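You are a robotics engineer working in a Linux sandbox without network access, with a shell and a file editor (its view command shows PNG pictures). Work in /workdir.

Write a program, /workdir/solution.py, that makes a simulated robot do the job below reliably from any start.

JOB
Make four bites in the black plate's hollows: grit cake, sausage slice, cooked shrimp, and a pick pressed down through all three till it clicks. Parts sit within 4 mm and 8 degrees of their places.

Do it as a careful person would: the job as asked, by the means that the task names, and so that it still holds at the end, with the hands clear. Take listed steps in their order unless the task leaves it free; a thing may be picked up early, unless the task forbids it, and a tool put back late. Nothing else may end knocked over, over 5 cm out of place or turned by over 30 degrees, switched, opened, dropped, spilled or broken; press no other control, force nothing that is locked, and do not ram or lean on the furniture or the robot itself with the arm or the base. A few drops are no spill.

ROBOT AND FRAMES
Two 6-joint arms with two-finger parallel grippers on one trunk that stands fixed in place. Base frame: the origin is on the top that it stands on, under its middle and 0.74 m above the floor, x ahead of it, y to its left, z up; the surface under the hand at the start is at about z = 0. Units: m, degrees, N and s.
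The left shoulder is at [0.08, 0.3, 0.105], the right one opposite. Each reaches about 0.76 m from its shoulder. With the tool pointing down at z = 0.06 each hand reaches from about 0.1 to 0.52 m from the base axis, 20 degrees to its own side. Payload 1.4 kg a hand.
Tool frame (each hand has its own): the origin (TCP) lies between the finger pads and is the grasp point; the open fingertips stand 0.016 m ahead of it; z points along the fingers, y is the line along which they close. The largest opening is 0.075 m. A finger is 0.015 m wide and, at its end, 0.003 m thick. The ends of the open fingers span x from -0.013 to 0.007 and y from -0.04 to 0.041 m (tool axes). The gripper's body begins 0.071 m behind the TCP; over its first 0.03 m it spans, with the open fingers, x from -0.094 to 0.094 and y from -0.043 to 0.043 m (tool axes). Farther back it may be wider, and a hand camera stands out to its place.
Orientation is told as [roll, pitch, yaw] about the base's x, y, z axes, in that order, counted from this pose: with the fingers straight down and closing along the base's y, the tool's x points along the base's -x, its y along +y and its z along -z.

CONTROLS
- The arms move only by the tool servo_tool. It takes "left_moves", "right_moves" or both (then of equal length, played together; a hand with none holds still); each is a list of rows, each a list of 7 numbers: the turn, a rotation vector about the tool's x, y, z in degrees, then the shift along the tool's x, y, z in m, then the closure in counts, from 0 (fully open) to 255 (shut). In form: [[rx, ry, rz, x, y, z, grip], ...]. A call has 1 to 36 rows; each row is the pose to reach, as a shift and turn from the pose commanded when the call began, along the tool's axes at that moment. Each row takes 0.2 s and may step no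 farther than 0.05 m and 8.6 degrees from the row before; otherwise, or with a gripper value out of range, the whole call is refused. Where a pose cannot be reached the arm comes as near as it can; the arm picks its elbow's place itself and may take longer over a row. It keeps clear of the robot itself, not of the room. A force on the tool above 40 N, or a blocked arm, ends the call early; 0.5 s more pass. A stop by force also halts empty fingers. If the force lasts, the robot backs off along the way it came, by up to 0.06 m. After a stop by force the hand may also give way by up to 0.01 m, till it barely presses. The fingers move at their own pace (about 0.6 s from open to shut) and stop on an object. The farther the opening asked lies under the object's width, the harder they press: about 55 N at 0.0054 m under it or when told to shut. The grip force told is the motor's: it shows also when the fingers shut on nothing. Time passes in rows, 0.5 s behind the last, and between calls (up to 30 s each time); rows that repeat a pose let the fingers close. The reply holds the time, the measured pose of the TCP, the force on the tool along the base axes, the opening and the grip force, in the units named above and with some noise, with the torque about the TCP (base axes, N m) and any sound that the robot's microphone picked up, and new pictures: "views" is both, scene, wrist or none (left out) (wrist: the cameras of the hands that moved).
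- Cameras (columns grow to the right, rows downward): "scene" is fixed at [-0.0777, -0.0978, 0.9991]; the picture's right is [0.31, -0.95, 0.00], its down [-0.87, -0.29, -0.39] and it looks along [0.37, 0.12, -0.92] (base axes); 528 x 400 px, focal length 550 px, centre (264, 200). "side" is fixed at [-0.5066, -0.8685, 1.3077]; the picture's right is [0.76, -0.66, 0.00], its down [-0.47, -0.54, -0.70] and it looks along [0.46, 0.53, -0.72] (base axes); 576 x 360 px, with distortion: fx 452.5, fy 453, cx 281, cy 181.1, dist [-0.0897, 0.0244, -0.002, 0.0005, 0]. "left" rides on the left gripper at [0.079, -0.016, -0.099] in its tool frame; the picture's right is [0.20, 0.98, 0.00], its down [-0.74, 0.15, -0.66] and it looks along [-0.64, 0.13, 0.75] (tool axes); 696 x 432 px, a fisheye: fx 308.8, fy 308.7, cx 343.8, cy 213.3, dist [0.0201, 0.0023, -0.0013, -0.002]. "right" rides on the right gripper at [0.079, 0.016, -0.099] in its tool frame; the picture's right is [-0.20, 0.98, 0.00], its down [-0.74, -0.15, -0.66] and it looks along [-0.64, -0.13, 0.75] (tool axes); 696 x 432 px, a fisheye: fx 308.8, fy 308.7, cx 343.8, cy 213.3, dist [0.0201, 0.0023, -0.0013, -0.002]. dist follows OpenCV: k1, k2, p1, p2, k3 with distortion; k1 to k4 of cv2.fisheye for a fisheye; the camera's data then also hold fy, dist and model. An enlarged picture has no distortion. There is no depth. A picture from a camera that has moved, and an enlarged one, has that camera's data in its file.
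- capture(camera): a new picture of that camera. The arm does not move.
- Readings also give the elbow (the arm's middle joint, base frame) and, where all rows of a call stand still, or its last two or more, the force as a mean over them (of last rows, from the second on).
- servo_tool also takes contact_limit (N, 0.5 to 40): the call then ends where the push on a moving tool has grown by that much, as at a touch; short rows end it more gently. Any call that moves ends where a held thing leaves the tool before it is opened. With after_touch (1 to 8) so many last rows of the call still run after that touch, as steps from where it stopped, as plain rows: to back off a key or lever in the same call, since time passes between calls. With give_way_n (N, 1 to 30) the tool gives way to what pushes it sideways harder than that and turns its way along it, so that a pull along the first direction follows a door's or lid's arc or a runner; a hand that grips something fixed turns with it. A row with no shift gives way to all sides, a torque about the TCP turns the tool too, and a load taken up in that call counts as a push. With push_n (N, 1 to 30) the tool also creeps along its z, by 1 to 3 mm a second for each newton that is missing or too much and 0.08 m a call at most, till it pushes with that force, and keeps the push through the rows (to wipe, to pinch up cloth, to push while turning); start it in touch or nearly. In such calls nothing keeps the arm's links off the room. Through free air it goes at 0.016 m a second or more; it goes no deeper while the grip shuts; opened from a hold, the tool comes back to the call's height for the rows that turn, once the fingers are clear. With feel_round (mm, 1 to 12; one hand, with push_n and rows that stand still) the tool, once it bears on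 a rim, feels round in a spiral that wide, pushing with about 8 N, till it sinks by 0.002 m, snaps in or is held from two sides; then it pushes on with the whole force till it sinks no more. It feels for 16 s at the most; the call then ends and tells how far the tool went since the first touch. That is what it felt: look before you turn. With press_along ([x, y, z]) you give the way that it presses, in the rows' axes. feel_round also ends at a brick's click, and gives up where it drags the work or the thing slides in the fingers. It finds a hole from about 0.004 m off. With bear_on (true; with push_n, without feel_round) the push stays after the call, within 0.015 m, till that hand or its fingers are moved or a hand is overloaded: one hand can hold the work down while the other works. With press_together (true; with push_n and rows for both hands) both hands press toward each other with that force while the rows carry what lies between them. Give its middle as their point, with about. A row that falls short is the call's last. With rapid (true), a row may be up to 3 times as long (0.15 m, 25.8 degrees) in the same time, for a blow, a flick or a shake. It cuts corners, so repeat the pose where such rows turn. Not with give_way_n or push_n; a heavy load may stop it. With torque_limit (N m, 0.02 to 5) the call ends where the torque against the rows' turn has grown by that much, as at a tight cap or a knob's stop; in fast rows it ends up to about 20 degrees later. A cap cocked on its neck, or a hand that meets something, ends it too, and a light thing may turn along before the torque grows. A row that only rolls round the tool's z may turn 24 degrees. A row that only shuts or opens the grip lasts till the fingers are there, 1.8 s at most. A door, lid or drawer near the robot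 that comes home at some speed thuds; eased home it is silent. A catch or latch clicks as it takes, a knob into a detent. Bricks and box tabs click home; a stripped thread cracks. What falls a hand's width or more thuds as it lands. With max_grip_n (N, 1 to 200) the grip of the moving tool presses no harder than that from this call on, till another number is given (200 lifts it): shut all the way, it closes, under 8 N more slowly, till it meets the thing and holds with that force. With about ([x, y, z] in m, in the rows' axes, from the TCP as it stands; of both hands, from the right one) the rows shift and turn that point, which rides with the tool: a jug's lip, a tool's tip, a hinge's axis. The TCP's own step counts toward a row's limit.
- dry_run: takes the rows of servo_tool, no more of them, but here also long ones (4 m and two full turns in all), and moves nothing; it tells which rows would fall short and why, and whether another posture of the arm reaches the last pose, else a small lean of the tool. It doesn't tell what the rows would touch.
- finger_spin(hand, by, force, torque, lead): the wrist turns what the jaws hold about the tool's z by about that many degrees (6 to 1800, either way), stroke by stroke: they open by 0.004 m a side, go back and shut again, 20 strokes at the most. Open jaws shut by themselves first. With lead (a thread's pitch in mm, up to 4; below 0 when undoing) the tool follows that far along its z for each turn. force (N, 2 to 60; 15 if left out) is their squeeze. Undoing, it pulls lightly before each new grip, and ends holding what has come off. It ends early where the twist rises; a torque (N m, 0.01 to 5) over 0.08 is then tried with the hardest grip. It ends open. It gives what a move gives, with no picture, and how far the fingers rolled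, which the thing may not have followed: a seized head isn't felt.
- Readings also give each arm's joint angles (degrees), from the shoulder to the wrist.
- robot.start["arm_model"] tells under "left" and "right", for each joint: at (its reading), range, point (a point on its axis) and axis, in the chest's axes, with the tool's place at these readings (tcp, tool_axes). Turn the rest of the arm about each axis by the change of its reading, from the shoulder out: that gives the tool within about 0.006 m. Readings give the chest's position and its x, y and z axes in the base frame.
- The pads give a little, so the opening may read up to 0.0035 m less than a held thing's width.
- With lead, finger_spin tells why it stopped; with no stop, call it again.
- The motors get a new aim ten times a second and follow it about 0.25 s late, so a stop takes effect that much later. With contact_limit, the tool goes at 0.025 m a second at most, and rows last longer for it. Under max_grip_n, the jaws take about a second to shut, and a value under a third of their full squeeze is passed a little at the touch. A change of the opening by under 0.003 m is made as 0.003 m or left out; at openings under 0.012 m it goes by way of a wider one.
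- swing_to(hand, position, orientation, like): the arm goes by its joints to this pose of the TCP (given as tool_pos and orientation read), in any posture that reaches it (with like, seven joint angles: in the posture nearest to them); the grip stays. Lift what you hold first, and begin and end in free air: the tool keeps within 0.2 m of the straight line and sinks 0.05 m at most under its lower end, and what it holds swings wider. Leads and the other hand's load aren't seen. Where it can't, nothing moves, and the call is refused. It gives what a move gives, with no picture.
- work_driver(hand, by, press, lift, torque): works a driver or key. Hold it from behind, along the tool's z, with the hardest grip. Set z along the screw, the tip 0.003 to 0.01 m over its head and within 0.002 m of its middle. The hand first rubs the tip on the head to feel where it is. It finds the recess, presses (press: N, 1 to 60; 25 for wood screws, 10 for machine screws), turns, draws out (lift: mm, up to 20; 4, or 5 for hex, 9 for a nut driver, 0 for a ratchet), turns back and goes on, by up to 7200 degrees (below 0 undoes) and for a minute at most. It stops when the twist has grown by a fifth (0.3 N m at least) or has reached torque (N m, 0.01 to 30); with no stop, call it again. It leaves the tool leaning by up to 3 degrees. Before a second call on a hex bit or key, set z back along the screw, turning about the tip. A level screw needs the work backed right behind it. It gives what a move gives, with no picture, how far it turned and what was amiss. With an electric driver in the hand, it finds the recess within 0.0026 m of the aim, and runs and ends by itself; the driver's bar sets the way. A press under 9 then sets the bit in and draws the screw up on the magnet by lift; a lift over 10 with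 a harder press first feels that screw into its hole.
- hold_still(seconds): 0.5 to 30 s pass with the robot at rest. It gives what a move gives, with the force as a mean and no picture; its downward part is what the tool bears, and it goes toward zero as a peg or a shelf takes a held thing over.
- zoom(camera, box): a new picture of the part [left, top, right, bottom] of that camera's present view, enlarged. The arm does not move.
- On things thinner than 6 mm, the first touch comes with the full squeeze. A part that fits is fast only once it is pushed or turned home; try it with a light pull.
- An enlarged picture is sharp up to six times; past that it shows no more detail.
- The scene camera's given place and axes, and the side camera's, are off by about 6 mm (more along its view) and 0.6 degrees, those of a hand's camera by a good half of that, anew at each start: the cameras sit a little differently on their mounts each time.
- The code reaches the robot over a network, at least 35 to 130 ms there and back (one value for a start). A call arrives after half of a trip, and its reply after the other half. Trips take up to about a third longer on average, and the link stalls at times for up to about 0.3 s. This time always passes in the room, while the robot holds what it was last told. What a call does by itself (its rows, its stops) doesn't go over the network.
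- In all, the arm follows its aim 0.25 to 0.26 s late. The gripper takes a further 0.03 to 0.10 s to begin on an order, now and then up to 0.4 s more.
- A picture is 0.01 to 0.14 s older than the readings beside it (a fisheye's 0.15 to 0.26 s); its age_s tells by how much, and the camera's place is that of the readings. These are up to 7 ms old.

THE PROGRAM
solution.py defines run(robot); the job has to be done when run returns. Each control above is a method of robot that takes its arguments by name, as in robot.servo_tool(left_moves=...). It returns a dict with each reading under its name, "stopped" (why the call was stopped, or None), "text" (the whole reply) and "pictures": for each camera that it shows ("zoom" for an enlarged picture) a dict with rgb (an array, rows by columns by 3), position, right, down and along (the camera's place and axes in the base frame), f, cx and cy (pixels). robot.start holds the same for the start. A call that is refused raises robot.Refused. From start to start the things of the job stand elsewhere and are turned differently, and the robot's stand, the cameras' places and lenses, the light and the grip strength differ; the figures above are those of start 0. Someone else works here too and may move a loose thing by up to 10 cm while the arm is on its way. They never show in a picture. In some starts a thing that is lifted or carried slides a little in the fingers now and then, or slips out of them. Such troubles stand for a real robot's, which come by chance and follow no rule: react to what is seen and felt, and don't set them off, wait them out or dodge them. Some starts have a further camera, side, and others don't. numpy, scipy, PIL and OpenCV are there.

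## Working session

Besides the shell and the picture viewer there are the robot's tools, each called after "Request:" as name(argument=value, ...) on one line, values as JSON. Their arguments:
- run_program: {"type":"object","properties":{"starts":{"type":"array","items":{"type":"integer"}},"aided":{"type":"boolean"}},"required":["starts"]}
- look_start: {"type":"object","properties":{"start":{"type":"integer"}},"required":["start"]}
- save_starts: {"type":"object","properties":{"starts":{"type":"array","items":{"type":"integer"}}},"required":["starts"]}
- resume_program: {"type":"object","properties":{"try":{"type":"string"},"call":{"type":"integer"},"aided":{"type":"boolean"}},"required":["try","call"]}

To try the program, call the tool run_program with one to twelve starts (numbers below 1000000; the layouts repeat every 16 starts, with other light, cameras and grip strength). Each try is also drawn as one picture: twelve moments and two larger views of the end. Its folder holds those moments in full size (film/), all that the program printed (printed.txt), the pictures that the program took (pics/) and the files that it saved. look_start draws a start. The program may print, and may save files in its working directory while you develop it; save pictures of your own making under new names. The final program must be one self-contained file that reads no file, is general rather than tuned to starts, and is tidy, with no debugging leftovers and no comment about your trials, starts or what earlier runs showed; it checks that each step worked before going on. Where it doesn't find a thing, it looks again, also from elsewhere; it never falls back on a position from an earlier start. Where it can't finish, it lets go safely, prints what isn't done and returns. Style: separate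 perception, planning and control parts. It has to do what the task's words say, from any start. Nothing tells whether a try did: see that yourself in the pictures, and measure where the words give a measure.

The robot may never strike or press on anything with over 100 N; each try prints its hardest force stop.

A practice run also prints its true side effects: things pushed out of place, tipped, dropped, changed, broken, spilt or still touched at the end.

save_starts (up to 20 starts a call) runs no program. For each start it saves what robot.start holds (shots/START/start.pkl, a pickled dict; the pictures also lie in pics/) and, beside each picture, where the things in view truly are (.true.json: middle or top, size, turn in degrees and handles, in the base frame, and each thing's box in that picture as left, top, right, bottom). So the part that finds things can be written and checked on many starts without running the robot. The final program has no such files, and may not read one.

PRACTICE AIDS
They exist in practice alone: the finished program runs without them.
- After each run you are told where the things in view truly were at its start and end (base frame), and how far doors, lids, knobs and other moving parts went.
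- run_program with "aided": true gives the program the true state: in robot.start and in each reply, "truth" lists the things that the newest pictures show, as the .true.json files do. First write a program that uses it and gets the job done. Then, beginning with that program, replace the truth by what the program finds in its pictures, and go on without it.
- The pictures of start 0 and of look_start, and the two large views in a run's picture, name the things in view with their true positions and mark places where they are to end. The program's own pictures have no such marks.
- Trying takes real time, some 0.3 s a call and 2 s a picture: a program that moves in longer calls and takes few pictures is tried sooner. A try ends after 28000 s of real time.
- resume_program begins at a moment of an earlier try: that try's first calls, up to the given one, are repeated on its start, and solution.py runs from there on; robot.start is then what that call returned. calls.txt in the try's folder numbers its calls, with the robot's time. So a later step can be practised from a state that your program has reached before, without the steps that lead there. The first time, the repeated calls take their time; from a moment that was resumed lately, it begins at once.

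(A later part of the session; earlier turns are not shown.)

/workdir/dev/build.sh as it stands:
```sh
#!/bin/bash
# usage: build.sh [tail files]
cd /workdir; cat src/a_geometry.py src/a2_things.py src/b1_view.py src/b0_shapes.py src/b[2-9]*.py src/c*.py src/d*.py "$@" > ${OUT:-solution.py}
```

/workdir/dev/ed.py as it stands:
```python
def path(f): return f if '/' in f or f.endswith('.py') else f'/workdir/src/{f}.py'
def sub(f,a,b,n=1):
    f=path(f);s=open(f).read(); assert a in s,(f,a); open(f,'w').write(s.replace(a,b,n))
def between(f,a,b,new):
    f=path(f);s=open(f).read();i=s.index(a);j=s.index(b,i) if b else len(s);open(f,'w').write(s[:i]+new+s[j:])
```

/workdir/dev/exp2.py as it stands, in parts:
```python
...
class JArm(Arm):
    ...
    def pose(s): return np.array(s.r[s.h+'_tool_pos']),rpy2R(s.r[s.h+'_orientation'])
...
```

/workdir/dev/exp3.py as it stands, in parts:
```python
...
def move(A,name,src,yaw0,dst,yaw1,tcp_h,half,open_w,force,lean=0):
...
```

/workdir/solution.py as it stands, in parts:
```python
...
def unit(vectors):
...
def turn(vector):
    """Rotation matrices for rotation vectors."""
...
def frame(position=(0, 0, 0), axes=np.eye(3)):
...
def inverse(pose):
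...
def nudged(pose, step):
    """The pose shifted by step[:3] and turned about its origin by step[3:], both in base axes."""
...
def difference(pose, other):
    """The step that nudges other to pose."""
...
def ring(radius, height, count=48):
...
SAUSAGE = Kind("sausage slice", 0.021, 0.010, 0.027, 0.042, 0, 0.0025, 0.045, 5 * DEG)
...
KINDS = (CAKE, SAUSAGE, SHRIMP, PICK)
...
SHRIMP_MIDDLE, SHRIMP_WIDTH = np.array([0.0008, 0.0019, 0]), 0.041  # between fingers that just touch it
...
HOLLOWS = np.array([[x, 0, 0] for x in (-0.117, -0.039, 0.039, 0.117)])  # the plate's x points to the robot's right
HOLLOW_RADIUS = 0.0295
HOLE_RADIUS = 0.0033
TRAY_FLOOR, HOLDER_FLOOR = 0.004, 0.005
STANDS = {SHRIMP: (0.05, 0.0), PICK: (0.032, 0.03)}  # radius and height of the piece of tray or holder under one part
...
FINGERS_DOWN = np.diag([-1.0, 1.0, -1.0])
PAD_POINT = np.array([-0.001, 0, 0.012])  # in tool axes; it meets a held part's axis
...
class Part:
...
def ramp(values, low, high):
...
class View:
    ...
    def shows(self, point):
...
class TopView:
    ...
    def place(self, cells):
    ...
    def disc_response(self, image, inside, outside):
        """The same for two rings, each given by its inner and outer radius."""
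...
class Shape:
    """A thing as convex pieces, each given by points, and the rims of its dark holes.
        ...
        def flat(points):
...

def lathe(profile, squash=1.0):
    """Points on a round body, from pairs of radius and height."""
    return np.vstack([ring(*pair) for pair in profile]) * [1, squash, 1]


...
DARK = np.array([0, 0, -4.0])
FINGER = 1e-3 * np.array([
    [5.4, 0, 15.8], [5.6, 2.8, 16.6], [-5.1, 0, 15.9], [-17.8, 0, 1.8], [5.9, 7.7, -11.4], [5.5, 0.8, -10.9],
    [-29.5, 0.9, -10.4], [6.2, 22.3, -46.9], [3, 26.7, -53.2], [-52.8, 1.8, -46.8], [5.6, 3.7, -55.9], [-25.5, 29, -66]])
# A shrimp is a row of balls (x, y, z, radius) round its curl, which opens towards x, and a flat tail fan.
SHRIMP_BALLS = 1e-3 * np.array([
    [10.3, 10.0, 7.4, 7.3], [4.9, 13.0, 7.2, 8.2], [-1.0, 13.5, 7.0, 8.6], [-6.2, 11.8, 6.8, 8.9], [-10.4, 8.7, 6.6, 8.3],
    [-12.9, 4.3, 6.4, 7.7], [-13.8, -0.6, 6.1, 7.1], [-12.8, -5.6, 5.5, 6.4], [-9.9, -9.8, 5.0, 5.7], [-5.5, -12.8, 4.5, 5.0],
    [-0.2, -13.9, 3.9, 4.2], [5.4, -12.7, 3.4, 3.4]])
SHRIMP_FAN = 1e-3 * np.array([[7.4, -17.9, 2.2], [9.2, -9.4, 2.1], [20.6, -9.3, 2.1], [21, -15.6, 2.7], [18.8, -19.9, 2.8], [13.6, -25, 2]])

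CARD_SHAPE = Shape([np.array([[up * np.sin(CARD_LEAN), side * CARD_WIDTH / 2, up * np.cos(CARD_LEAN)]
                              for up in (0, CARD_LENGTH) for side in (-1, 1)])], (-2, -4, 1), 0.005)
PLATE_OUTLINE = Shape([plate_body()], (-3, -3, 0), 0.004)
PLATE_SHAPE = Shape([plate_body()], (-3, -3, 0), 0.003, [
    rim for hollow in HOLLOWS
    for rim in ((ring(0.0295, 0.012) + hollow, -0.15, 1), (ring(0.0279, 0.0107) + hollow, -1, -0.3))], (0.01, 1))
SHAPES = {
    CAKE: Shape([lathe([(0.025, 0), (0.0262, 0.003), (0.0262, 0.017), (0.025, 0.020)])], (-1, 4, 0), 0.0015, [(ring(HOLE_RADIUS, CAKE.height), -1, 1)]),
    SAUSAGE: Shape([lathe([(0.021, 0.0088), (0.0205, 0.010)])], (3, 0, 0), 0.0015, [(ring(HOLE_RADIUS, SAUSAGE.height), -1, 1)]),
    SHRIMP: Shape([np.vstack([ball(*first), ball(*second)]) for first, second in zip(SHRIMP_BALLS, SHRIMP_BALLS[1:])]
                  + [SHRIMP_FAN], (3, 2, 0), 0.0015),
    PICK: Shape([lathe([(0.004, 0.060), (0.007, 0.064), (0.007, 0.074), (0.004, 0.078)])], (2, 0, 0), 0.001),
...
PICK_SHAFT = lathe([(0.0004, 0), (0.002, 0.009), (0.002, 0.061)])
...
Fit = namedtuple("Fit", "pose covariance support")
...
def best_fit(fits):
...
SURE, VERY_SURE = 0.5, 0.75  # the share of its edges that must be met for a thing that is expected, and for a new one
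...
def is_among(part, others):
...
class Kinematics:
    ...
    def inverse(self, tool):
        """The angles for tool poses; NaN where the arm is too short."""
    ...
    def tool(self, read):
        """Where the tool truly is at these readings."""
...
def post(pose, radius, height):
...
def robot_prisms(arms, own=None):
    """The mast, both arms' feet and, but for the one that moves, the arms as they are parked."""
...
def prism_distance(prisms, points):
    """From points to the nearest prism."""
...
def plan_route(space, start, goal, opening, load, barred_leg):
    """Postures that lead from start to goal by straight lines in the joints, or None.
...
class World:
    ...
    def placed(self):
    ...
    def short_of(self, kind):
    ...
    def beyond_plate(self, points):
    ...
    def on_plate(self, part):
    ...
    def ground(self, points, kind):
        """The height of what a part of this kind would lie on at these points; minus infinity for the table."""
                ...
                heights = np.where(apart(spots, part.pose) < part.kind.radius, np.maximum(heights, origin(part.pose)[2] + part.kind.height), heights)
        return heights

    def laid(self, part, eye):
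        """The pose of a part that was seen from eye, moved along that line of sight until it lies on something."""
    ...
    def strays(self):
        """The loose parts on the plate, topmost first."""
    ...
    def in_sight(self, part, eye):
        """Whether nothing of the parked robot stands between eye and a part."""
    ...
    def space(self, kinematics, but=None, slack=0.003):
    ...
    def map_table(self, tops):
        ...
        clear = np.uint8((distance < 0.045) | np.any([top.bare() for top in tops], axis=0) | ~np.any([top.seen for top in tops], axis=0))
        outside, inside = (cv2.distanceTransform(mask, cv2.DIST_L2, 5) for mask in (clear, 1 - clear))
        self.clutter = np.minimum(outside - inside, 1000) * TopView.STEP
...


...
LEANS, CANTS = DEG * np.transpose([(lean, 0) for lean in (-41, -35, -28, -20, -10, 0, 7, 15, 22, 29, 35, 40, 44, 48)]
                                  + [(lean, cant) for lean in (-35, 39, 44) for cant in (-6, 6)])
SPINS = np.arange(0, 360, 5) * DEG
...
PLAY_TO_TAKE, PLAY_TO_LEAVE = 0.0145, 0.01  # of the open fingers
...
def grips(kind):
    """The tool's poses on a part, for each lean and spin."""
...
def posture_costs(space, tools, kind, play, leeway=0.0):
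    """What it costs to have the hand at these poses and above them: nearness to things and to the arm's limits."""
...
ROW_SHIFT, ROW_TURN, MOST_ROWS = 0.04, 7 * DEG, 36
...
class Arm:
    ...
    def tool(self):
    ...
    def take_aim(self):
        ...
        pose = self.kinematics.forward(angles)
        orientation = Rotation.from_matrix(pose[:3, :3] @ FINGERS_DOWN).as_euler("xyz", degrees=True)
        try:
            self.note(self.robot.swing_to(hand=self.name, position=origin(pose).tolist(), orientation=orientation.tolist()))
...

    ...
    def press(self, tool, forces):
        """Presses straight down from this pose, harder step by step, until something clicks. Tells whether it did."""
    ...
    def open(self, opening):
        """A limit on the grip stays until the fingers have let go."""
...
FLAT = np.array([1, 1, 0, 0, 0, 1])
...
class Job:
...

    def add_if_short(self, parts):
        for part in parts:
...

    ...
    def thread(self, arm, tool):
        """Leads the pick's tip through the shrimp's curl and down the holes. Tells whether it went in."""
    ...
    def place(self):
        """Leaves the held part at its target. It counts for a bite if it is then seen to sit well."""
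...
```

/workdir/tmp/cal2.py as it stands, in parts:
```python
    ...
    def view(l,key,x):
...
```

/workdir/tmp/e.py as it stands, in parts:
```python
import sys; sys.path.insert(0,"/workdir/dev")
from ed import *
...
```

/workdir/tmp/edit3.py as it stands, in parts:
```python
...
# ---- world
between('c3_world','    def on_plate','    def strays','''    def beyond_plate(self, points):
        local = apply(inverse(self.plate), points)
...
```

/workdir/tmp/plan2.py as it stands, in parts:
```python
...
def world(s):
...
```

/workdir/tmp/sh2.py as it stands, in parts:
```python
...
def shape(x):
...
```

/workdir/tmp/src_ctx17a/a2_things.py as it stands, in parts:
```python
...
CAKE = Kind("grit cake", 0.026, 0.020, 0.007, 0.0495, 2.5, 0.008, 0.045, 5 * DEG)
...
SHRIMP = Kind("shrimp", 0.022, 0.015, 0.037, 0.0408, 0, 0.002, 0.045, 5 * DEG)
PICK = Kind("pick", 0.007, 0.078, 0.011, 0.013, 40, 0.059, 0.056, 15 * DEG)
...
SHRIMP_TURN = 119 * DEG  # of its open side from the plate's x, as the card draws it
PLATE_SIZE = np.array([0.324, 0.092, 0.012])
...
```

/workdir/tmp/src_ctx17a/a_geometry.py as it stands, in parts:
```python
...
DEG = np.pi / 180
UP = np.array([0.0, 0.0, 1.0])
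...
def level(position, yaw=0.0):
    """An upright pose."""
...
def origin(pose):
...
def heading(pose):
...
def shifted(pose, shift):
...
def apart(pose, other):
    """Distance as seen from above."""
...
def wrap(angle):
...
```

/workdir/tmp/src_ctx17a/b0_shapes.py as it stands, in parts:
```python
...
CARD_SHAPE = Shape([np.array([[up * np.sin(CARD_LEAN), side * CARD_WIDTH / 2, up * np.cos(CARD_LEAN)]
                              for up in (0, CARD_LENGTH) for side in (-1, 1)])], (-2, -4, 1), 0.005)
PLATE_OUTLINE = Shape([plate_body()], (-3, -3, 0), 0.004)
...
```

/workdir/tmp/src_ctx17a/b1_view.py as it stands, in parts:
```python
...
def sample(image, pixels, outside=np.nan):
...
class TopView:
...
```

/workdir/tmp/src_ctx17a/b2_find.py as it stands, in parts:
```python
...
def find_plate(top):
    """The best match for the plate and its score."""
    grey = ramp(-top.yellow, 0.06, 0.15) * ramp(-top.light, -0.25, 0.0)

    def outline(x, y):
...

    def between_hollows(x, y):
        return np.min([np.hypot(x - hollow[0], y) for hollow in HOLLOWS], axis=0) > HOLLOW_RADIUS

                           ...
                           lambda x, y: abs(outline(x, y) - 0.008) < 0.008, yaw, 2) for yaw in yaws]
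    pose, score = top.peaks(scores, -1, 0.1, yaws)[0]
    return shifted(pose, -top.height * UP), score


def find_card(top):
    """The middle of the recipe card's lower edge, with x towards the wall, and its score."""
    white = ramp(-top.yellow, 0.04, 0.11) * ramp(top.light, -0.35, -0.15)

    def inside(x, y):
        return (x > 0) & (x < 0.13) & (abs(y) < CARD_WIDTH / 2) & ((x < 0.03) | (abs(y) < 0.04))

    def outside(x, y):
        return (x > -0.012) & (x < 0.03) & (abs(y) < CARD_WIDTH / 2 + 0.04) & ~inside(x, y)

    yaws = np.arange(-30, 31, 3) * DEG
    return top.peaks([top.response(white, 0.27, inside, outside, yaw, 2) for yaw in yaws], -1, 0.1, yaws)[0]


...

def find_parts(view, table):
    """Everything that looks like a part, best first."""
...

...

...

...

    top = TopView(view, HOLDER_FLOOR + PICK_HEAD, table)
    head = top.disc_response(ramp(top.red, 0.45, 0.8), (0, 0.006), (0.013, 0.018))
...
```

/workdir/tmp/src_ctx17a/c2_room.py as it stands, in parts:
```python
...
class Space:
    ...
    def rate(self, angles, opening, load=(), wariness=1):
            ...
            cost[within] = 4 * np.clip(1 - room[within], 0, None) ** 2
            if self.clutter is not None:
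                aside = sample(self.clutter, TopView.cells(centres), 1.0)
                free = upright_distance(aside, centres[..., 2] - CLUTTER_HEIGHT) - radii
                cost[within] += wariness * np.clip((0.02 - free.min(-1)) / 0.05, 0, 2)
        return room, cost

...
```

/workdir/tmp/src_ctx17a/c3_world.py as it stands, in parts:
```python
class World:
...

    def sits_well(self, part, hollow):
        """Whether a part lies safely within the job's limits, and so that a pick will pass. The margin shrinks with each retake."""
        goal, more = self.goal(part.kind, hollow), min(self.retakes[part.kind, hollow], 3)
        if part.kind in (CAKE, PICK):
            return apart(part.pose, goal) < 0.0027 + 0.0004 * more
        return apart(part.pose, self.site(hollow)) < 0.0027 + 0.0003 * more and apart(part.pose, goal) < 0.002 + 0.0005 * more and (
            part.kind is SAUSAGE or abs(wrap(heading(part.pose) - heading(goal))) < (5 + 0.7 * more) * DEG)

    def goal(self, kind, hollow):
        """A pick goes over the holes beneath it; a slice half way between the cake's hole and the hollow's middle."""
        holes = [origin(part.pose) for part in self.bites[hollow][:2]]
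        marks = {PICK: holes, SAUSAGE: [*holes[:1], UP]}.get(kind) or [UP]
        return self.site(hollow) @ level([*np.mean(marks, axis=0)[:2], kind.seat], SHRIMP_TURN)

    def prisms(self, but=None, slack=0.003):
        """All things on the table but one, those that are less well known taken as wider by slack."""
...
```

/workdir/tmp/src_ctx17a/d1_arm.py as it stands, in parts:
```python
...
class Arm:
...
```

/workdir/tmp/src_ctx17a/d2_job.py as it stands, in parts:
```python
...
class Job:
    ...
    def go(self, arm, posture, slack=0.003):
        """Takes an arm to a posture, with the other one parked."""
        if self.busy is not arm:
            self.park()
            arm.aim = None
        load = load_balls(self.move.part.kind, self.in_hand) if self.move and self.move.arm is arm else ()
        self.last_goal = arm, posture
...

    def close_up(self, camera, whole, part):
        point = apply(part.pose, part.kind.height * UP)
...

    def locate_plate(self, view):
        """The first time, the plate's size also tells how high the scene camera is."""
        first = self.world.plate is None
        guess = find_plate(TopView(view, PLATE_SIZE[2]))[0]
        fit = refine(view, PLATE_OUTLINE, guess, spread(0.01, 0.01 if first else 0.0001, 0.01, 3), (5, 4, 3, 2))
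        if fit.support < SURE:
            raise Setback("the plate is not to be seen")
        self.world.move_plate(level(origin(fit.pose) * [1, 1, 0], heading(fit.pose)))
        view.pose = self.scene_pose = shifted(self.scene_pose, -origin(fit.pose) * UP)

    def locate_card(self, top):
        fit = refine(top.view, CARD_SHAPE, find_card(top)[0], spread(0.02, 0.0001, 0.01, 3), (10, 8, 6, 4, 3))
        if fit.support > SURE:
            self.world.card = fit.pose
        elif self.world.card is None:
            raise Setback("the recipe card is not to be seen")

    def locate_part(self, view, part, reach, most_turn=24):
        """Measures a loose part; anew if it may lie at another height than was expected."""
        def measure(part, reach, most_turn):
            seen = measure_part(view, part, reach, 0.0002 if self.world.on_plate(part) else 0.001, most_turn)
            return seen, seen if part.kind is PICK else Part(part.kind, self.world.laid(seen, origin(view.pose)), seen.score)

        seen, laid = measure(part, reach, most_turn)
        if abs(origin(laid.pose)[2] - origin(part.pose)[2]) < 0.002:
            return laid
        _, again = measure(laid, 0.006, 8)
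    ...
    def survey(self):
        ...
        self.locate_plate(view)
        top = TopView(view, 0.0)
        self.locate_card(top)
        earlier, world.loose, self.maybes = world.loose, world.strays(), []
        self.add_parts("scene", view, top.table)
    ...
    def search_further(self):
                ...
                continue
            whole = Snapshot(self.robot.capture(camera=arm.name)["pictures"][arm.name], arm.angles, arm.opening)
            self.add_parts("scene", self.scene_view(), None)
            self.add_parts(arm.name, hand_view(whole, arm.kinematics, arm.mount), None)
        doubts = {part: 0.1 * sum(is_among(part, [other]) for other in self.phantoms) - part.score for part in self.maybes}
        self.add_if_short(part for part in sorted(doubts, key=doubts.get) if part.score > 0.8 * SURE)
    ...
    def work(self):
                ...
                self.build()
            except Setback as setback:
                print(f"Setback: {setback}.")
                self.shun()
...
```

```bash
cd /workdir && cat > tmp/e17.py <<'E'
import sys; sys.path.insert(0,'/workdir/dev')
from ed import *
# goals
between('c3_world','    def sits_well(','    def prisms(','''    def sits_well(self, part, hollow):
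        """Whether a part lies safely within the job's limits, and so that a pick will pass. Each retake eases this."""
        goal, more = self.goal(part.kind, hollow), min(self.retakes[part.kind, hollow], 3)
        if part.kind in (CAKE, PICK):
            return apart(part.pose, goal) < 0.0027 + 0.0004 * more
        turned = abs(wrap(heading(part.pose) - heading(goal))) * (part.kind is SHRIMP)
        return (apart(part.pose, goal) < 0.002 + 0.0005 * more and turned < (5 + 0.7 * more) * DEG
                and apart(part.pose, self.site(hollow)) < 0.0032 + 0.0002 * more)

    def goal(self, kind, hollow):
        """A cake goes to the hollow's middle, every other part over the holes beneath it."""
        holes = [origin(part.pose) for part in self.bites[hollow][:2]] or [UP]
        return self.site(hollow) @ level([*np.mean(holes, axis=0)[:2], kind.seat], SHRIMP_TURN)

''')
sub('c2_room','''            if self.clutter is not None:
                aside = sample(self.clutter, TopView.cells(centres), 1.0)
                free = upright_distance(aside, centres[..., 2] - CLUTTER_HEIGHT) - radii
                cost[within] += wariness * np.clip((0.02 - free.min(-1)) / 0.05, 0, 2)
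''','''            aside = sample(self.clutter, TopView.cells(centres), 1.0)
            free = upright_distance(aside, centres[..., 2] - CLUTTER_HEIGHT) - radii
            cost[within] += wariness * np.clip((0.02 - free.min(-1)) / 0.05, 0, 2)
''')
sub('d2_job','''        if self.busy is not arm:
            self.park()
            arm.aim = None
        load =''','''        if np.isnan(posture).any():
            raise NoWay(f"the {arm.name} arm is too short")
        if self.busy is not arm:
            self.park()
            arm.aim = None
        load =''')
between('d2_job','    def close_up(','    def close_up(','''    def overview(self, arm):
        """All that a hand's camera sees."""
        picture = self.robot.capture(camera=arm.name)["pictures"][arm.name]
        return hand_view(Snapshot(picture, arm.angles, arm.opening), arm.kinematics, arm.mount)

    def viewpoints(self, view):
        """This view; then, while more are asked for, that of each parked hand after a swing high over the table."""
        yield view
        for arm in self.arms:
            arm.aim = None
            arm.travel([arm.angles, lookout(arm.kinematics, LOOKOUT_AZIMUTHS[1])])
            other = self.overview(arm)
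            arm.travel([arm.angles, parked(arm.kinematics)])
            yield other

''')
between('d2_job','    def locate_plate(','    def locate_part(','''    def locate_plate(self, view):
        """The first time, the plate's size also tells how high the scene camera is."""
        doubt = spread(0.01, 0.01 if self.world.plate is None else 0.0001, 0.01, 3)
        for other in self.viewpoints(view):
            guess = find_plate(TopView(other, PLATE_SIZE[2]))
            if other is not view:
                guess = search(view, PLATE_OUTLINE, guess, 0.05, np.arange(-9, 10, 3) * DEG)[0]
            fit = refine(view, PLATE_OUTLINE, guess, doubt, (5, 4, 3, 2))
            if fit.support > SURE:
                self.world.move_plate(level(origin(fit.pose) * [1, 1, 0], heading(fit.pose)))
                view.pose = self.scene_pose = shifted(self.scene_pose, -origin(fit.pose) * UP)
                return
        raise Setback("the plate is not to be seen")

    def locate_card(self, view):
        """The arms keep clear of the recipe card and of the wall behind it."""
        for other in self.viewpoints(view):
            guess = find_card(TopView(other, 0.0))
            fit = refine(other, CARD_SHAPE, guess, spread(0.02, 0.0001, 0.01, 3), (10, 8, 6, 4, 3))
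            if fit.support > SURE:
                self.world.card = fit.pose
            if self.world.card is not None:
                return
        raise Setback("the recipe card is not to be seen")

''')
sub('d2_job','''        top = TopView(view, 0.0)
        self.locate_card(top)
''','''        self.locate_card(view)
        top = TopView(view, 0.0)
''')
sub('d2_job','''            whole = Snapshot(self.robot.capture(camera=arm.name)["pictures"][arm.name], arm.angles, arm.opening)
            self.add_parts("scene", self.scene_view(), None)
            self.add_parts(arm.name, hand_view(whole, arm.kinematics, arm.mount), None)
''','''            self.add_parts("scene", self.scene_view(), None)
            self.add_parts(arm.name, self.overview(arm), None)
''')
sub('b2_find','"""The best match for the plate and its score."""','"""The pose of the best match for the plate."""')
sub('b2_find','''    pose, score = top.peaks(scores, -1, 0.1, yaws)[0]
    return shifted(pose, -top.height * UP), score
''','''    pose, _ = top.peaks(scores, -1, 0.1, yaws)[0]
    return shifted(pose, -top.height * UP)
''')
sub('b2_find','with x towards the wall, and its score.','with x towards the wall.')
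sub('b2_find','''    return top.peaks([top.response(white, 0.27, inside, outside, yaw, 2) for yaw in yaws], -1, 0.1, yaws)[0]
''','''    pose, _ = top.peaks([top.response(white, 0.27, inside, outside, yaw, 2) for yaw in yaws], -1, 0.1, yaws)[0]
    return pose
''')
sub('d2_job','''            except Setback as setback:
                print(f"Setback''','''            except (Setback, self.robot.Refused) as setback:
                print(f"Setback''')
E
python tmp/e17.py && dev/build.sh && awk 'length>120 {print FILENAME":"FNR": "$0}' src/*.py | sed 's/src\///'
```

```text
a_geometry.py:48:         series.append(min(vector, vector - 2 * np.pi * unit(vector), key=lambda other: np.linalg.norm(other - series[-1])))
b0_shapes.py:25:         hulls = [piece[cv2.convexHull(np.float32(flat(piece) * 1e3), returnPoints=False)[:, 0]] for piece in self.pieces]
b0_shapes.py:56:         shape.pieces = [piece - (1 - share) * np.outer((piece - SHRIMP_MIDDLE) @ direction, direction) for piece in self.pieces]
b0_shapes.py:69:     return lathe([(radius * np.cos(angle), radius * np.sin(angle)) for angle in np.linspace(-70, 70, 8) * DEG])[::3] + [x, y, z]
b0_shapes.py:87:     [-29.5, 0.9, -10.4], [6.2, 22.3, -46.9], [3, 26.7, -53.2], [-52.8, 1.8, -46.8], [5.6, 3.7, -55.9], [-25.5, 29, -66]])
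b0_shapes.py:90:     [10.3, 10.0, 7.4, 7.3], [4.9, 13.0, 7.2, 8.2], [-1.0, 13.5, 7.0, 8.6], [-6.2, 11.8, 6.8, 8.9], [-10.4, 8.7, 6.6, 8.3],
b0_shapes.py:91:     [-12.9, 4.3, 6.4, 7.7], [-13.8, -0.6, 6.1, 7.1], [-12.8, -5.6, 5.5, 6.4], [-9.9, -9.8, 5.0, 5.7], [-5.5, -12.8, 4.5, 5.0],
b0_shapes.py:93: SHRIMP_FAN = 1e-3 * np.array([[7.4, -17.9, 2.2], [9.2, -9.4, 2.1], [20.6, -9.3, 2.1], [21, -15.6, 2.7], [18.8, -19.9, 2.8], [13.6, -25, 2]])
b0_shapes.py:102:     CAKE: Shape([lathe([(0.025, 0), (0.0262, 0.003), (0.0262, 0.017), (0.025, 0.020)])], (-1, 4, 0), 0.0015, [(ring(HOLE_RADIUS, CAKE.height), -1, 1)]),
b0_shapes.py:103:     SAUSAGE: Shape([lathe([(0.021, 0.0088), (0.0205, 0.010)])], (3, 0, 0), 0.0015, [(ring(HOLE_RADIUS, SAUSAGE.height), -1, 1)]),
b0_shapes.py:111: HELD_SHAPES = {**SHAPES, PICK: Shape([*SHAPES[PICK].pieces, PICK_SHAFT], [(2, 0, 0), (-1, 2.5, 0)], 0.001, span=(-1, 0.067)),
b1_view.py:55:         return local[..., :2] / aside * angle * np.polyval([*self.fisheye[::-1], 1], angle ** 2) * self.focal + self.centre
b1_view.py:90:         steep = (origin(view.pose) - self.points)[..., 2] > 0.3 * np.linalg.norm(origin(view.pose) - self.points, axis=-1)
b2_find.py:19:     scores = [top.response(grey * (1 + ramp(-top.light, 0.0, 0.3)) / 2, 0.19, lambda x, y: (outline(x, y) < 0) & between_hollows(x, y),
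b2_find.py:59:             looks = [ramp(top.red, 0.12, 0.3), ramp(np.hypot(top.red, top.yellow), 0.06, 0.16) * (top.yellow < top.red + 0.02)]
b2_find.py:69:     add(SHRIMP, top, TRAY_FLOOR, [top.response(orange, 0.035, shrimp_cover, lambda x, y: ~shrimp_cover(x, y, 0.001) & shrimp_cover(x, y, 0.009), yaw)
b3_fit.py:14:     best = np.argmax(np.nan_to_num(steps) * np.clip(1 - (offsets / (reach + 1)) ** 2 / 2, 0, 1) * (abs(offsets) <= reach), axis=1)
b3_fit.py:17:     peak = np.argmax(np.nan_to_num(sharp) * (abs(offsets - offsets[best, None]) <= 1.5), axis=1).clip(1, len(offsets) - 2)
b3_fit.py:34:         steps = np.sum((sample(view.colours, pixels - gap * normals) - sample(view.colours, pixels + gap * normals)) * colours, -1)
b3_fit.py:58:     support = np.sum(in_view[met] & (abs(offsets[met] - motion @ step) < 2.5)) / (in_view.sum() + min(0.1 * len(points), 12))
b4_calibrate.py:22:     fit = best_fit(refine(view, shape, start, spread(0.006, 0.006, 0.3, 0.3), (20, 12, 8, 6, 4, 3, 3), np.eye(4)) for start in starts)
b4_calibrate.py:36:         return nudged(np.eye(4), np.r_[0, 0, 0, errors[12:15]]) @ mount, nudged(plate, np.r_[errors[15:17], 0, 0, 0, errors[17]])
b4_calibrate.py:50:             fits = [refine(view, PLATE_SHAPE, pose, spread(0.004, 0.004, 1, 1), (8 * slack, 8, 5, 3, 3)) for view in views]
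c1_kinematics.py:80:         levers = [np.sum(np.cross(joint - weight, UP) * axis, -1) for joint, axis in zip(joints, [across] * 3 + [outward])]
c2_room.py:5: # Balls that stand in for the left hand: x, y, z in tool axes, radius, wanted clearance. A finger's y counts from its pad.
c2_room.py:37:     prisms = [post(mast, 0.055, 0.05), post(mast, 0.04, 0.11), post(mast @ frame(axes=turn([0, -15 * DEG, 0])), 0.03, 0.8)]
c3_world.py:4:     """What is known of the table, in the scene camera's reckoning. A bite's parts have their poses in its hollow's frame."""
c3_world.py:49:         heights = np.where(self.beyond_plate(points) < 0, origin(self.plate)[2] + np.where(in_hollow, CAKE.seat, PLATE_SIZE[2]), -np.inf)
c3_world.py:52:                 heights = np.where(apart(spots, part.pose) < part.kind.radius, np.maximum(heights, origin(part.pose)[2] + part.kind.height), heights)
c3_world.py:67:                 *slope, middle = linprog(UP, -(underside + UP), -ground.clip(0), bounds=[(-0.7, 0.7)] * 2 + [(0, None)]).x
c3_world.py:109:         prisms += [post(part.pose, part.kind.radius + slack, part.kind.height) for part in self.loose if part is not but]
c3_world.py:125:         """Notes the holder and tray, the clutter and the free spots from top views, of which the first is the newest."""
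c3_world.py:127:         self.stands = [stand for stand in self.stands if not sample(np.uint8(bare), TopView.cells(origin(stand.pose)[None]), 0)]
c3_world.py:130:             if part.kind in STANDS and not self.on_plate(part) and all(apart(foot, stand.pose) > 0.01 for stand in self.stands):
c3_world.py:133:         clear = np.uint8((distance < 0.045) | np.any([top.bare() for top in tops], axis=0) | ~np.any([top.seen for top in tops], axis=0))
c4_moves.py:19:     axes = turn(np.outer(SPINS, UP)) @ (turn(np.outer(CANTS, [1, 0, 0])) @ turn(np.outer(-LEANS, [0, 1, 0])))[:, None] @ FINGERS_DOWN
c4_moves.py:21:     return frame(np.multiply.outer(kind.clearance - lowest, UP) - axes @ PAD_POINT + SHRIMP_MIDDLE * (kind is SHRIMP), axes)
c4_moves.py:36:     """Above this pose of the tool, and so far on that the camera sees past a held part; a steeply leaning hand stays back."""
c4_moves.py:70:         leaving = [posture_costs(space, world.goal(kind, hollow) @ grips(kind), kind, PLAY_TO_LEAVE) for hollow in lacking]
c4_moves.py:126:     axes = Rotation.from_euler("ZYX", np.column_stack([azimuth, -lean, side])).as_matrix() @ turn(np.outer(spin, UP)) @ FINGERS_DOWN
d1_arm.py:63:             self.note(self.robot.swing_to(hand=self.name, position=origin(pose).tolist(), orientation=orientation.tolist()))
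d1_arm.py:99:         aims = np.vstack([np.linspace(first, second, count + 1)[1:] for first, second, count in zip(aims, aims[1:], counts)])
d1_arm.py:116:         return np.max([np.linalg.norm(steps[:, :3], axis=1) / ROW_SHIFT, np.linalg.norm(steps[:, 3:], axis=1) / ROW_TURN,
d1_arm.py:132:         fine = np.vstack([np.linspace(first, second, 40) for first, second in zip([self.angles, *route[1:-1]], route[1:])])
d1_arm.py:173:         motion = difference(self.kinematics.tool(goal + 1e-5 * np.eye(6)) @ spot, self.kinematics.tool(goal) @ spot).T / 1e-5
d1_arm.py:247:         """Closes on a part; while the hold is too light, anew from where the part was felt. Tells whether it is held."""
d2_job.py:35:         route = plan_route(self.world.space(arm.kinematics, slack=slack), arm.angles, posture, arm.opening, load, arm.barred_leg)
d2_job.py:113:             return seen, seen if part.kind is PICK else Part(part.kind, self.world.laid(seen, origin(view.pose)), seen.score)
d2_job.py:129:             if world.short_of(candidate.kind) and not is_among(candidate, world.loose) and whole.shows(origin(candidate.pose)):
d2_job.py:132:                     (world.loose if part.score > VERY_SURE and not is_among(part, self.phantoms) else self.maybes).append(part)
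d2_job.py:143:             if not world.in_sight(part, origin(whole.pose)) or any(apart(part.pose, stray.pose) < 0.04 for stray in world.strays()):
d2_job.py:180:         doubts = {part: 0.1 * sum(is_among(part, [other]) for other in self.phantoms) - part.score for part in self.maybes}
d2_job.py:314:                 self.world.bites[hollow][-1].pose = inverse(self.world.site(hollow)) @ nudged(part.pose, difference(seen.pose, part.pose) * FLAT / 2)
d2_job.py:331:         """Brings the part just over its place. It must not be pressed on, or the hand would sink as the fingers open."""
d2_job.py:358:         if not self.thread(arm, tool) or (self.move.hollow is not None and not arm.press(tool, range(3, 15 + 4 * self.attempts, 3))):
```

```bash
cd /workdir && cat > tmp/e17b.py <<'E'
import sys; sys.path.insert(0,'/workdir/dev')
from ed import *
sub('a_geometry','''        series.append(min(vector, vector - 2 * np.pi * unit(vector), key=lambda other: np.linalg.norm(other - series[-1])))
''','''        both_ways = vector, vector - 2 * np.pi * unit(vector)
        series.append(min(both_ways, key=lambda other: np.linalg.norm(other - series[-1])))
''')
sub('b0_shapes','''        hulls = [piece[cv2.convexHull(np.float32(flat(piece) * 1e3), returnPoints=False)[:, 0]] for piece in self.pieces]
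''','''        hulls = [piece[cv2.convexHull(np.float32(flat(piece) * 1e3), returnPoints=False)[:, 0]]
                 for piece in self.pieces]
''')
sub('b0_shapes','''        shape.pieces = [piece - (1 - share) * np.outer((piece - SHRIMP_MIDDLE) @ direction, direction) for piece in self.pieces]
''','''        shape.pieces = [piece - (1 - share) * np.outer((piece - SHRIMP_MIDDLE) @ direction, direction)
                        for piece in self.pieces]
''')
sub('b0_shapes','''    return lathe([(radius * np.cos(angle), radius * np.sin(angle)) for angle in np.linspace(-70, 70, 8) * DEG])[::3] + [x, y, z]
''','''    latitudes = np.linspace(-70, 70, 8) * DEG
    return lathe(zip(radius * np.cos(latitudes), radius * np.sin(latitudes)))[::3] + [x, y, z]
''')
sub('b0_shapes','''def lathe(profile, squash=1.0):''','''def lathe(profile):''')
sub('b0_shapes',''' for pair in profile]) * [1, squash, 1]''',''' for pair in profile])''')
between('b0_shapes','FINGER = 1e-3','CARD_SHAPE','''FINGER = 1e-3 * np.array([
    [5.4, 0, 15.8], [5.6, 2.8, 16.6], [-5.1, 0, 15.9], [-17.8, 0, 1.8],
    [5.9, 7.7, -11.4], [5.5, 0.8, -10.9], [-29.5, 0.9, -10.4],
    [6.2, 22.3, -46.9], [3, 26.7, -53.2], [-52.8, 1.8, -46.8], [5.6, 3.7, -55.9], [-25.5, 29, -66]])
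# A shrimp is a row of balls (x, y, z, radius) round its curl, which opens towards x, and a flat tail fan.
SHRIMP_BALLS = 1e-3 * np.array([
    [10.3, 10.0, 7.4, 7.3], [4.9, 13.0, 7.2, 8.2], [-1.0, 13.5, 7.0, 8.6], [-6.2, 11.8, 6.8, 8.9],
    [-10.4, 8.7, 6.6, 8.3], [-12.9, 4.3, 6.4, 7.7], [-13.8, -0.6, 6.1, 7.1], [-12.8, -5.6, 5.5, 6.4],
    [-9.9, -9.8, 5.0, 5.7], [-5.5, -12.8, 4.5, 5.0], [-0.2, -13.9, 3.9, 4.2], [5.4, -12.7, 3.4, 3.4]])
SHRIMP_FAN = 1e-3 * np.array([
    [7.4, -17.9, 2.2], [9.2, -9.4, 2.1], [20.6, -9.3, 2.1], [21, -15.6, 2.7], [18.8, -19.9, 2.8], [13.6, -25, 2]])

''')
between('b0_shapes','SHAPES = {\n','    SHRIMP: Shape','''SHAPES = {
    CAKE: Shape([lathe([(0.025, 0), (0.0262, 0.003), (0.0262, 0.017), (0.025, 0.020)])], (-1, 4, 0), 0.0015,
                [(ring(HOLE_RADIUS, CAKE.height), -1, 1)]),
    SAUSAGE: Shape([lathe([(0.021, 0.0088), (0.0205, 0.010)])], (3, 0, 0), 0.0015,
                   [(ring(HOLE_RADIUS, SAUSAGE.height), -1, 1)]),
''')
between('b0_shapes','HELD_SHAPES =',None,'''HELD_SHAPES = {
    **{kind: Shape(SHAPES[kind].pieces, DARK, 0.01, SHAPES[kind].rims, span=(0, 0)) for kind in (CAKE, SAUSAGE)},
    SHRIMP: SHAPES[SHRIMP],
    PICK: Shape([*SHAPES[PICK].pieces, PICK_SHAFT], [(2, 0, 0), (-1, 2.5, 0)], 0.001, span=(-1, 0.067)),
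}
''')
sub('b1_view','''        return local[..., :2] / aside * angle * np.polyval([*self.fisheye[::-1], 1], angle ** 2) * self.focal + self.centre
''','''        bent = angle * np.polyval([*self.fisheye[::-1], 1], angle ** 2)
        return local[..., :2] / aside * bent * self.focal + self.centre
''')
sub('b1_view','''        steep = (origin(view.pose) - self.points)[..., 2] > 0.3 * np.linalg.norm(origin(view.pose) - self.points, axis=-1)
''','''        steep = unit(origin(view.pose) - self.points)[..., 2] > 0.3
''')
between('b2_find','    def between_hollows','    pose, _ = top.peaks(scores','''    def inside(x, y):
        return (outline(x, y) < 0) & np.all([np.hypot(x - hollow[0], y) > HOLLOW_RADIUS for hollow in HOLLOWS], axis=0)

    def outside(x, y):
        return abs(outline(x, y) - 0.008) < 0.008

    yaws = np.arange(-180, 0, 3) * DEG
    scores = [top.response(grey, 0.19, inside, outside, yaw, 2) for yaw in yaws]
''')
sub('b2_find','''ramp(-top.light, -0.25, 0.0)
''','''ramp(-top.light, -0.25, 0.0) * (1 + ramp(-top.light, 0.0, 0.3)) / 2
''')
sub('b2_find','''            looks = [ramp(top.red, 0.12, 0.3), ramp(np.hypot(top.red, top.yellow), 0.06, 0.16) * (top.yellow < top.red + 0.02)]
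        disc = np.max([top.disc_response(look, kind.radius * np.array([0.3, 0.9]), kind.radius * np.array([1.15, 1.5]))
                       for look in looks], axis=0)
''','''            tinted = ramp(np.hypot(top.red, top.yellow), 0.06, 0.16)
            looks = [ramp(top.red, 0.12, 0.3), tinted * (top.yellow < top.red + 0.02)]
        rings = kind.radius * np.array([[0.3, 0.9], [1.15, 1.5]])
        disc = np.max([top.disc_response(look, *rings) for look in looks], axis=0)
''')
between('b2_find','    add(SHRIMP, top','    top = TopView(view, HOLDER','''    scores = [top.response(orange, 0.035, shrimp_cover, shrimp_fringe, yaw) for yaw in yaws]
    add(SHRIMP, top, TRAY_FLOOR, scores, 0.4, yaws)

''')
sub('b2_find','def find_parts(','''def shrimp_fringe(x, y):
    return shrimp_cover(x, y, 0.009) & ~shrimp_cover(x, y, 0.001)


def find_parts(''')
sub('b3_fit','''    best = np.argmax(np.nan_to_num(steps) * np.clip(1 - (offsets / (reach + 1)) ** 2 / 2, 0, 1) * (abs(offsets) <= reach), axis=1)
''','''    nearness = np.clip(1 - (offsets / (reach + 1)) ** 2 / 2, 0, 1) * (abs(offsets) <= reach)
    best = np.argmax(np.nan_to_num(steps) * nearness, axis=1)
''')
sub('b3_fit','''    peak = np.argmax(np.nan_to_num(sharp) * (abs(offsets - offsets[best, None]) <= 1.5), axis=1).clip(1, len(offsets) - 2)
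''','''    close_by = abs(offsets - offsets[best, None]) <= 1.5
    peak = np.argmax(np.nan_to_num(sharp) * close_by, axis=1).clip(1, len(offsets) - 2)
''')
sub('b3_fit','''        steps = np.sum((sample(view.colours, pixels - gap * normals) - sample(view.colours, pixels + gap * normals)) * colours, -1)
''','''        inner, outer = sample(view.colours, pixels - gap * normals), sample(view.colours, pixels + gap * normals)
        steps = np.sum((inner - outer) * colours, -1)
''')
sub('b3_fit','''    support = np.sum(in_view[met] & (abs(offsets[met] - motion @ step) < 2.5)) / (in_view.sum() + min(0.1 * len(points), 12))
    return Fit(pose, np.linalg.inv(information), support)
''','''    agreeing = np.sum(in_view[met] & (abs(offsets[met] - motion @ step) < 2.5))
    return Fit(pose, np.linalg.inv(information), agreeing / (in_view.sum() + min(0.1 * len(points), 12)))
''')
sub('b4_calibrate','''    fit = best_fit(refine(view, shape, start, spread(0.006, 0.006, 0.3, 0.3), (20, 12, 8, 6, 4, 3, 3), np.eye(4)) for start in starts)
''','''    doubt = spread(0.006, 0.006, 0.3, 0.3)
    fit = best_fit(refine(view, shape, start, doubt, (20, 12, 8, 6, 4, 3, 3), np.eye(4)) for start in starts)
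''')
sub('b4_calibrate','''        return nudged(np.eye(4), np.r_[0, 0, 0, errors[12:15]]) @ mount, nudged(plate, np.r_[errors[15:17], 0, 0, 0, errors[17]])
''','''        return frame(axes=turn(errors[12:15])) @ mount, nudged(plate, np.r_[errors[15:17], 0, 0, 0, errors[17]])
''')
sub('b4_calibrate','''            fits = [refine(view, PLATE_SHAPE, pose, spread(0.004, 0.004, 1, 1), (8 * slack, 8, 5, 3, 3)) for view in views]
''','''            fits = [refine(view, PLATE_SHAPE, pose, spread(0.004, 0.004, 1, 1), (8 * slack, 8, 5, 3, 3))
                    for view in views]
''')
sub('c1_kinematics','''        levers = [np.sum(np.cross(joint - weight, UP) * axis, -1) for joint, axis in zip(joints, [across] * 3 + [outward])]
''','''        axes = [across, across, across, outward]
        levers = [np.sum(np.cross(joint - weight, UP) * axis, -1) for joint, axis in zip(joints, axes)]
''')
sub('c2_room','''# Balls that stand in for the left hand: x, y, z in tool axes, radius, wanted clearance. A finger's y counts from its pad.
''','''# Balls that stand in for the left hand: x, y, z in tool axes, radius and wanted clearance.
# A finger's y counts from its pad.
''')
sub('c2_room','''    prisms = [post(mast, 0.055, 0.05), post(mast, 0.04, 0.11), post(mast @ frame(axes=turn([0, -15 * DEG, 0])), 0.03, 0.8)]
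''','''    leaning_back = mast @ frame(axes=turn([0, -15 * DEG, 0]))
    prisms = [post(mast, 0.055, 0.05), post(mast, 0.04, 0.11), post(leaning_back, 0.03, 0.8)]
''')
sub('c3_world','''    """What is known of the table, in the scene camera's reckoning. A bite's parts have their poses in its hollow's frame."""
''','''    """What is known of the table, in the scene camera's reckoning. The parts of a bite lie in its hollow's frame."""
''')
between('c3_world','        heights = np.where(self.beyond_plate','        return heights','''        plate_top = origin(self.plate)[2] + np.where(in_hollow, CAKE.seat, PLATE_SIZE[2])
        heights = np.where(self.beyond_plate(points) < 0, plate_top, -np.inf)
        for part in self.placed() + self.loose:
            if KINDS.index(part.kind) < KINDS.index(kind):
                over = apart(spots, part.pose) < part.kind.radius
                heights[over] = np.maximum(heights[over], origin(part.pose)[2] + part.kind.height)
''')
sub('c3_world','''                *slope, middle = linprog(UP, -(underside + UP), -ground.clip(0), bounds=[(-0.7, 0.7)] * 2 + [(0, None)]).x
''','''                bounds = [(-0.7, 0.7), (-0.7, 0.7), (0, None)]
                *slope, middle = linprog(UP, -(underside + UP), -ground.clip(0), bounds=bounds).x
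''')
sub('c3_world','''        prisms += [post(part.pose, part.kind.radius + slack, part.kind.height) for part in self.loose if part is not but]
''','''        prisms += [post(part.pose, part.kind.radius + slack, part.kind.height)
                   for part in self.loose if part is not but]
''')
between('c3_world','        """Notes the holder and tray','        outside, inside =','''        """Notes the holder and tray, the clutter and the free spots from top views, the newest first."""
        bare = tops[0].bare()
        self.stands = [stand for stand in self.stands
                       if not sample(np.uint8(bare), TopView.cells(origin(stand.pose)[None]), 0)]
        for part in self.loose:
            foot = level(origin(part.pose) * [1, 1, 0])
            is_new = all(apart(foot, stand.pose) > 0.01 for stand in self.stands)
            if is_new and part.kind in STANDS and not self.on_plate(part):
                self.stands.append(post(foot, *STANDS[part.kind]))
        distance = prism_distance(self.prisms() + robot_prisms(self.arms), tops[0].points)
        ever_bare, ever_seen = np.any([(top.bare(), top.seen) for top in tops], axis=0)
        clear = np.uint8((distance < 0.045) | ever_bare | ~ever_seen)
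''')
sub('c4_moves','''    axes = turn(np.outer(SPINS, UP)) @ (turn(np.outer(CANTS, [1, 0, 0])) @ turn(np.outer(-LEANS, [0, 1, 0])))[:, None] @ FINGERS_DOWN
''','''    leaning = turn(np.outer(CANTS, [1, 0, 0])) @ turn(np.outer(-LEANS, [0, 1, 0]))
    axes = turn(np.outer(SPINS, UP)) @ leaning[:, None] @ FINGERS_DOWN
''')
sub('c4_moves','''    return frame(np.multiply.outer(kind.clearance - lowest, UP) - axes @ PAD_POINT + SHRIMP_MIDDLE * (kind is SHRIMP), axes)
''','''    pads = np.multiply.outer(kind.clearance - lowest, UP) + SHRIMP_MIDDLE * (kind is SHRIMP)
    return frame(pads - axes @ PAD_POINT, axes)
''')
sub('c4_moves','''    """Above this pose of the tool, and so far on that the camera sees past a held part; a steeply leaning hand stays back."""
''','''    """Above this pose of the tool, so far on that the camera sees past a held part. A steep hand stays back."""
''')
sub('c4_moves','''        leaving = [posture_costs(space, world.goal(kind, hollow) @ grips(kind), kind, PLAY_TO_LEAVE) for hollow in lacking]
''','''        leaving = [posture_costs(space, world.goal(kind, hollow) @ grips(kind), kind, PLAY_TO_LEAVE)
                   for hollow in lacking]
''')
sub('c4_moves','''    axes = Rotation.from_euler("ZYX", np.column_stack([azimuth, -lean, side])).as_matrix() @ turn(np.outer(spin, UP)) @ FINGERS_DOWN
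''','''    leaning = Rotation.from_euler("ZYX", np.column_stack([azimuth, -lean, side])).as_matrix()
    axes = leaning @ turn(np.outer(spin, UP)) @ FINGERS_DOWN
''')
sub('d1_arm','''        orientation = Rotation.from_matrix(pose[:3, :3] @ FINGERS_DOWN).as_euler("xyz", degrees=True)
''','''        orientation = Rotation.from_matrix(pose[:3, :3] @ FINGERS_DOWN).as_euler("xyz", degrees=True).tolist()
''')
sub('d1_arm','orientation=orientation.tolist())','orientation=orientation)')
sub('d1_arm','''        aims = np.vstack([np.linspace(first, second, count + 1)[1:] for first, second, count in zip(aims, aims[1:], counts)])
''','''        aims = np.vstack([np.linspace(*step, count + 1)[1:] for *step, count in zip(aims, aims[1:], counts)])
''')
sub('d1_arm','''        return np.max([np.linalg.norm(steps[:, :3], axis=1) / ROW_SHIFT, np.linalg.norm(steps[:, 3:], axis=1) / ROW_TURN,
                       abs(np.diff(path, axis=0)).max(1) / ROW_TURN], axis=0)
''','''        turns = np.maximum(np.linalg.norm(steps[:, 3:], axis=1), abs(np.diff(path, axis=0)).max(1))
        return np.maximum(np.linalg.norm(steps[:, :3], axis=1) / ROW_SHIFT, turns / ROW_TURN)
''')
sub('d1_arm','''        fine = np.vstack([np.linspace(first, second, 40) for first, second in zip([self.angles, *route[1:-1]], route[1:])])
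''','''        fine = np.vstack([np.linspace(*leg, 40) for leg in zip([self.angles, *route[1:-1]], route[1:])])
''')
sub('d1_arm','''        motion = difference(self.kinematics.tool(goal + 1e-5 * np.eye(6)) @ spot, self.kinematics.tool(goal) @ spot).T / 1e-5
''','''        beside = self.kinematics.tool(goal + 1e-5 * np.eye(6))
        motion = difference(beside @ spot, self.kinematics.tool(goal) @ spot).T / 1e-5
''')
sub('d1_arm','''Closes on a part; while the hold is too light, anew from where the part was felt. Tells whether it is held.''','''Closes on a part, and anew from where it was felt while the hold is too light. Tells whether it is held.''')
sub('d2_job','''        route = plan_route(self.world.space(arm.kinematics, slack=slack), arm.angles, posture, arm.opening, load, arm.barred_leg)
''','''        space = self.world.space(arm.kinematics, slack=slack)
        route = plan_route(space, arm.angles, posture, arm.opening, load, arm.barred_leg)
''')
sub('d2_job','''            return seen, seen if part.kind is PICK else Part(part.kind, self.world.laid(seen, origin(view.pose)), seen.score)
''','''            resting = seen.pose if part.kind is PICK else self.world.laid(seen, origin(view.pose))
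            return seen, Part(part.kind, resting, seen.score)
''')
between('d2_job','''            if world.short_of(candidate.kind) and''','    def add_if_short','''            wanted = world.short_of(candidate.kind) and not is_among(candidate, world.loose)
            if wanted and whole.shows(origin(candidate.pose)):
                part = self.locate_part(self.close_up(camera, whole, candidate), candidate, *reach)
                if not is_among(part, world.loose):
                    certain = part.score > VERY_SURE and not is_among(part, self.phantoms)
                    (world.loose if certain else self.maybes).append(part)

''')
sub('d2_job','''            if not world.in_sight(part, origin(whole.pose)) or any(apart(part.pose, stray.pose) < 0.04 for stray in world.strays()):
''','''            covered = any(apart(part.pose, stray.pose) < 0.04 for stray in world.strays())
            if covered or not world.in_sight(part, origin(whole.pose)):
''')
sub('d2_job','''        doubts = {part: 0.1 * sum(is_among(part, [other]) for other in self.phantoms) - part.score for part in self.maybes}
''','''        doubts = {part: 0.1 * sum(is_among(part, [other]) for other in self.phantoms) - part.score
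                  for part in self.maybes}
''')
sub('d2_job','''                self.world.bites[hollow][-1].pose = inverse(self.world.site(hollow)) @ nudged(part.pose, difference(seen.pose, part.pose) * FLAT / 2)
''','''                half_way = nudged(part.pose, difference(seen.pose, part.pose) * FLAT / 2)
                self.world.bites[hollow][-1].pose = inverse(self.world.site(hollow)) @ half_way
''')
sub('d2_job','''Brings the part just over its place. It must not be pressed on, or the hand would sink as the fingers open.''','''Brings the part just over its place. If it were pressed on, the hand would sink as the fingers open.''')
sub('d2_job','''        if not self.thread(arm, tool) or (self.move.hollow is not None and not arm.press(tool, range(3, 15 + 4 * self.attempts, 3))):
''','''        forces = range(3, 15 + 4 * self.attempts, 3)
        if not self.thread(arm, tool) or (self.move.hollow is not None and not arm.press(tool, forces)):
''')
E
python tmp/e17b.py && dev/build.sh && awk 'length>120 {print FILENAME":"FNR": "$0}' src/*.py; grep -n "squash" solution.py; python -c "import ast;ast.parse(open('solution.py').read())"; sed -n 18,70p src/b2_find.py
```

```text
347:    def squashed(self, direction, share):
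410:# The grip squashes the outline of a cake or slice, so only its hole counts while it is held.
649:        shape = shape.squashed(across @ part.pose[:3, :3], np.clip(opening / SHRIMP_WIDTH, 0.8, 1))
    def outside(x, y):
        return abs(outline(x, y) - 0.008) < 0.008

    yaws = np.arange(-180, 0, 3) * DEG
    scores = [top.response(grey, 0.19, inside, outside, yaw, 2) for yaw in yaws]
    pose, _ = top.peaks(scores, -1, 0.1, yaws)[0]
    return shifted(pose, -top.height * UP)


def find_card(top):
    """The middle of the recipe card's lower edge, with x towards the wall."""
    white = ramp(-top.yellow, 0.04, 0.11) * ramp(top.light, -0.35, -0.15)

    def inside(x, y):
        return (x > 0) & (x < 0.13) & (abs(y) < CARD_WIDTH / 2) & ((x < 0.03) | (abs(y) < 0.04))

    def outside(x, y):
        return (x > -0.012) & (x < 0.03) & (abs(y) < CARD_WIDTH / 2 + 0.04) & ~inside(x, y)

    yaws = np.arange(-30, 31, 3) * DEG
    pose, _ = top.peaks([top.response(white, 0.27, inside, outside, yaw, 2) for yaw in yaws], -1, 0.1, yaws)[0]
    return pose


def shrimp_cover(x, y, grow=0.0):
    """Whether points of a shrimp's own frame lie under it."""
    discs = [*SHRIMP_BALLS, [*SHRIMP_FAN.mean(0), 0.0065]]
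    return np.min([np.hypot(x - disc[0], y - disc[1]) - disc[3] for disc in discs], axis=0) < grow


def shrimp_fringe(x, y):
    return shrimp_cover(x, y, 0.009) & ~shrimp_cover(x, y, 0.001)


def find_parts(view, table):
    """Everything that looks like a part, best first."""
    found = []

    def add(kind, top, foot, scores, least, yaws=(0.0,)):
        for pose, score in top.peaks(scores, least, 1.6 * kind.radius + 0.01, yaws):
            found.append(Part(kind, shifted(pose, (foot - top.height) * UP), score))

    for kind in (CAKE, SAUSAGE):
        top = TopView(view, kind.height, table)
        if kind is CAKE:
            looks = [ramp(top.yellow - top.red, 0.06, 0.18)]
        else:
            tinted = ramp(np.hypot(top.red, top.yellow), 0.06, 0.16)
            looks = [ramp(top.red, 0.12, 0.3), tinted * (top.yellow < top.red + 0.02)]
        rings = kind.radius * np.array([[0.3, 0.9], [1.15, 1.5]])
        disc = np.max([top.disc_response(look, *rings) for look in looks], axis=0)
        hole = top.disc_response(top.light, (0.006, 0.011), (0, 0.0025))
        hole = cv2.dilate(ramp(hole, 0.05, 0.3), np.ones((5, 5)))
```

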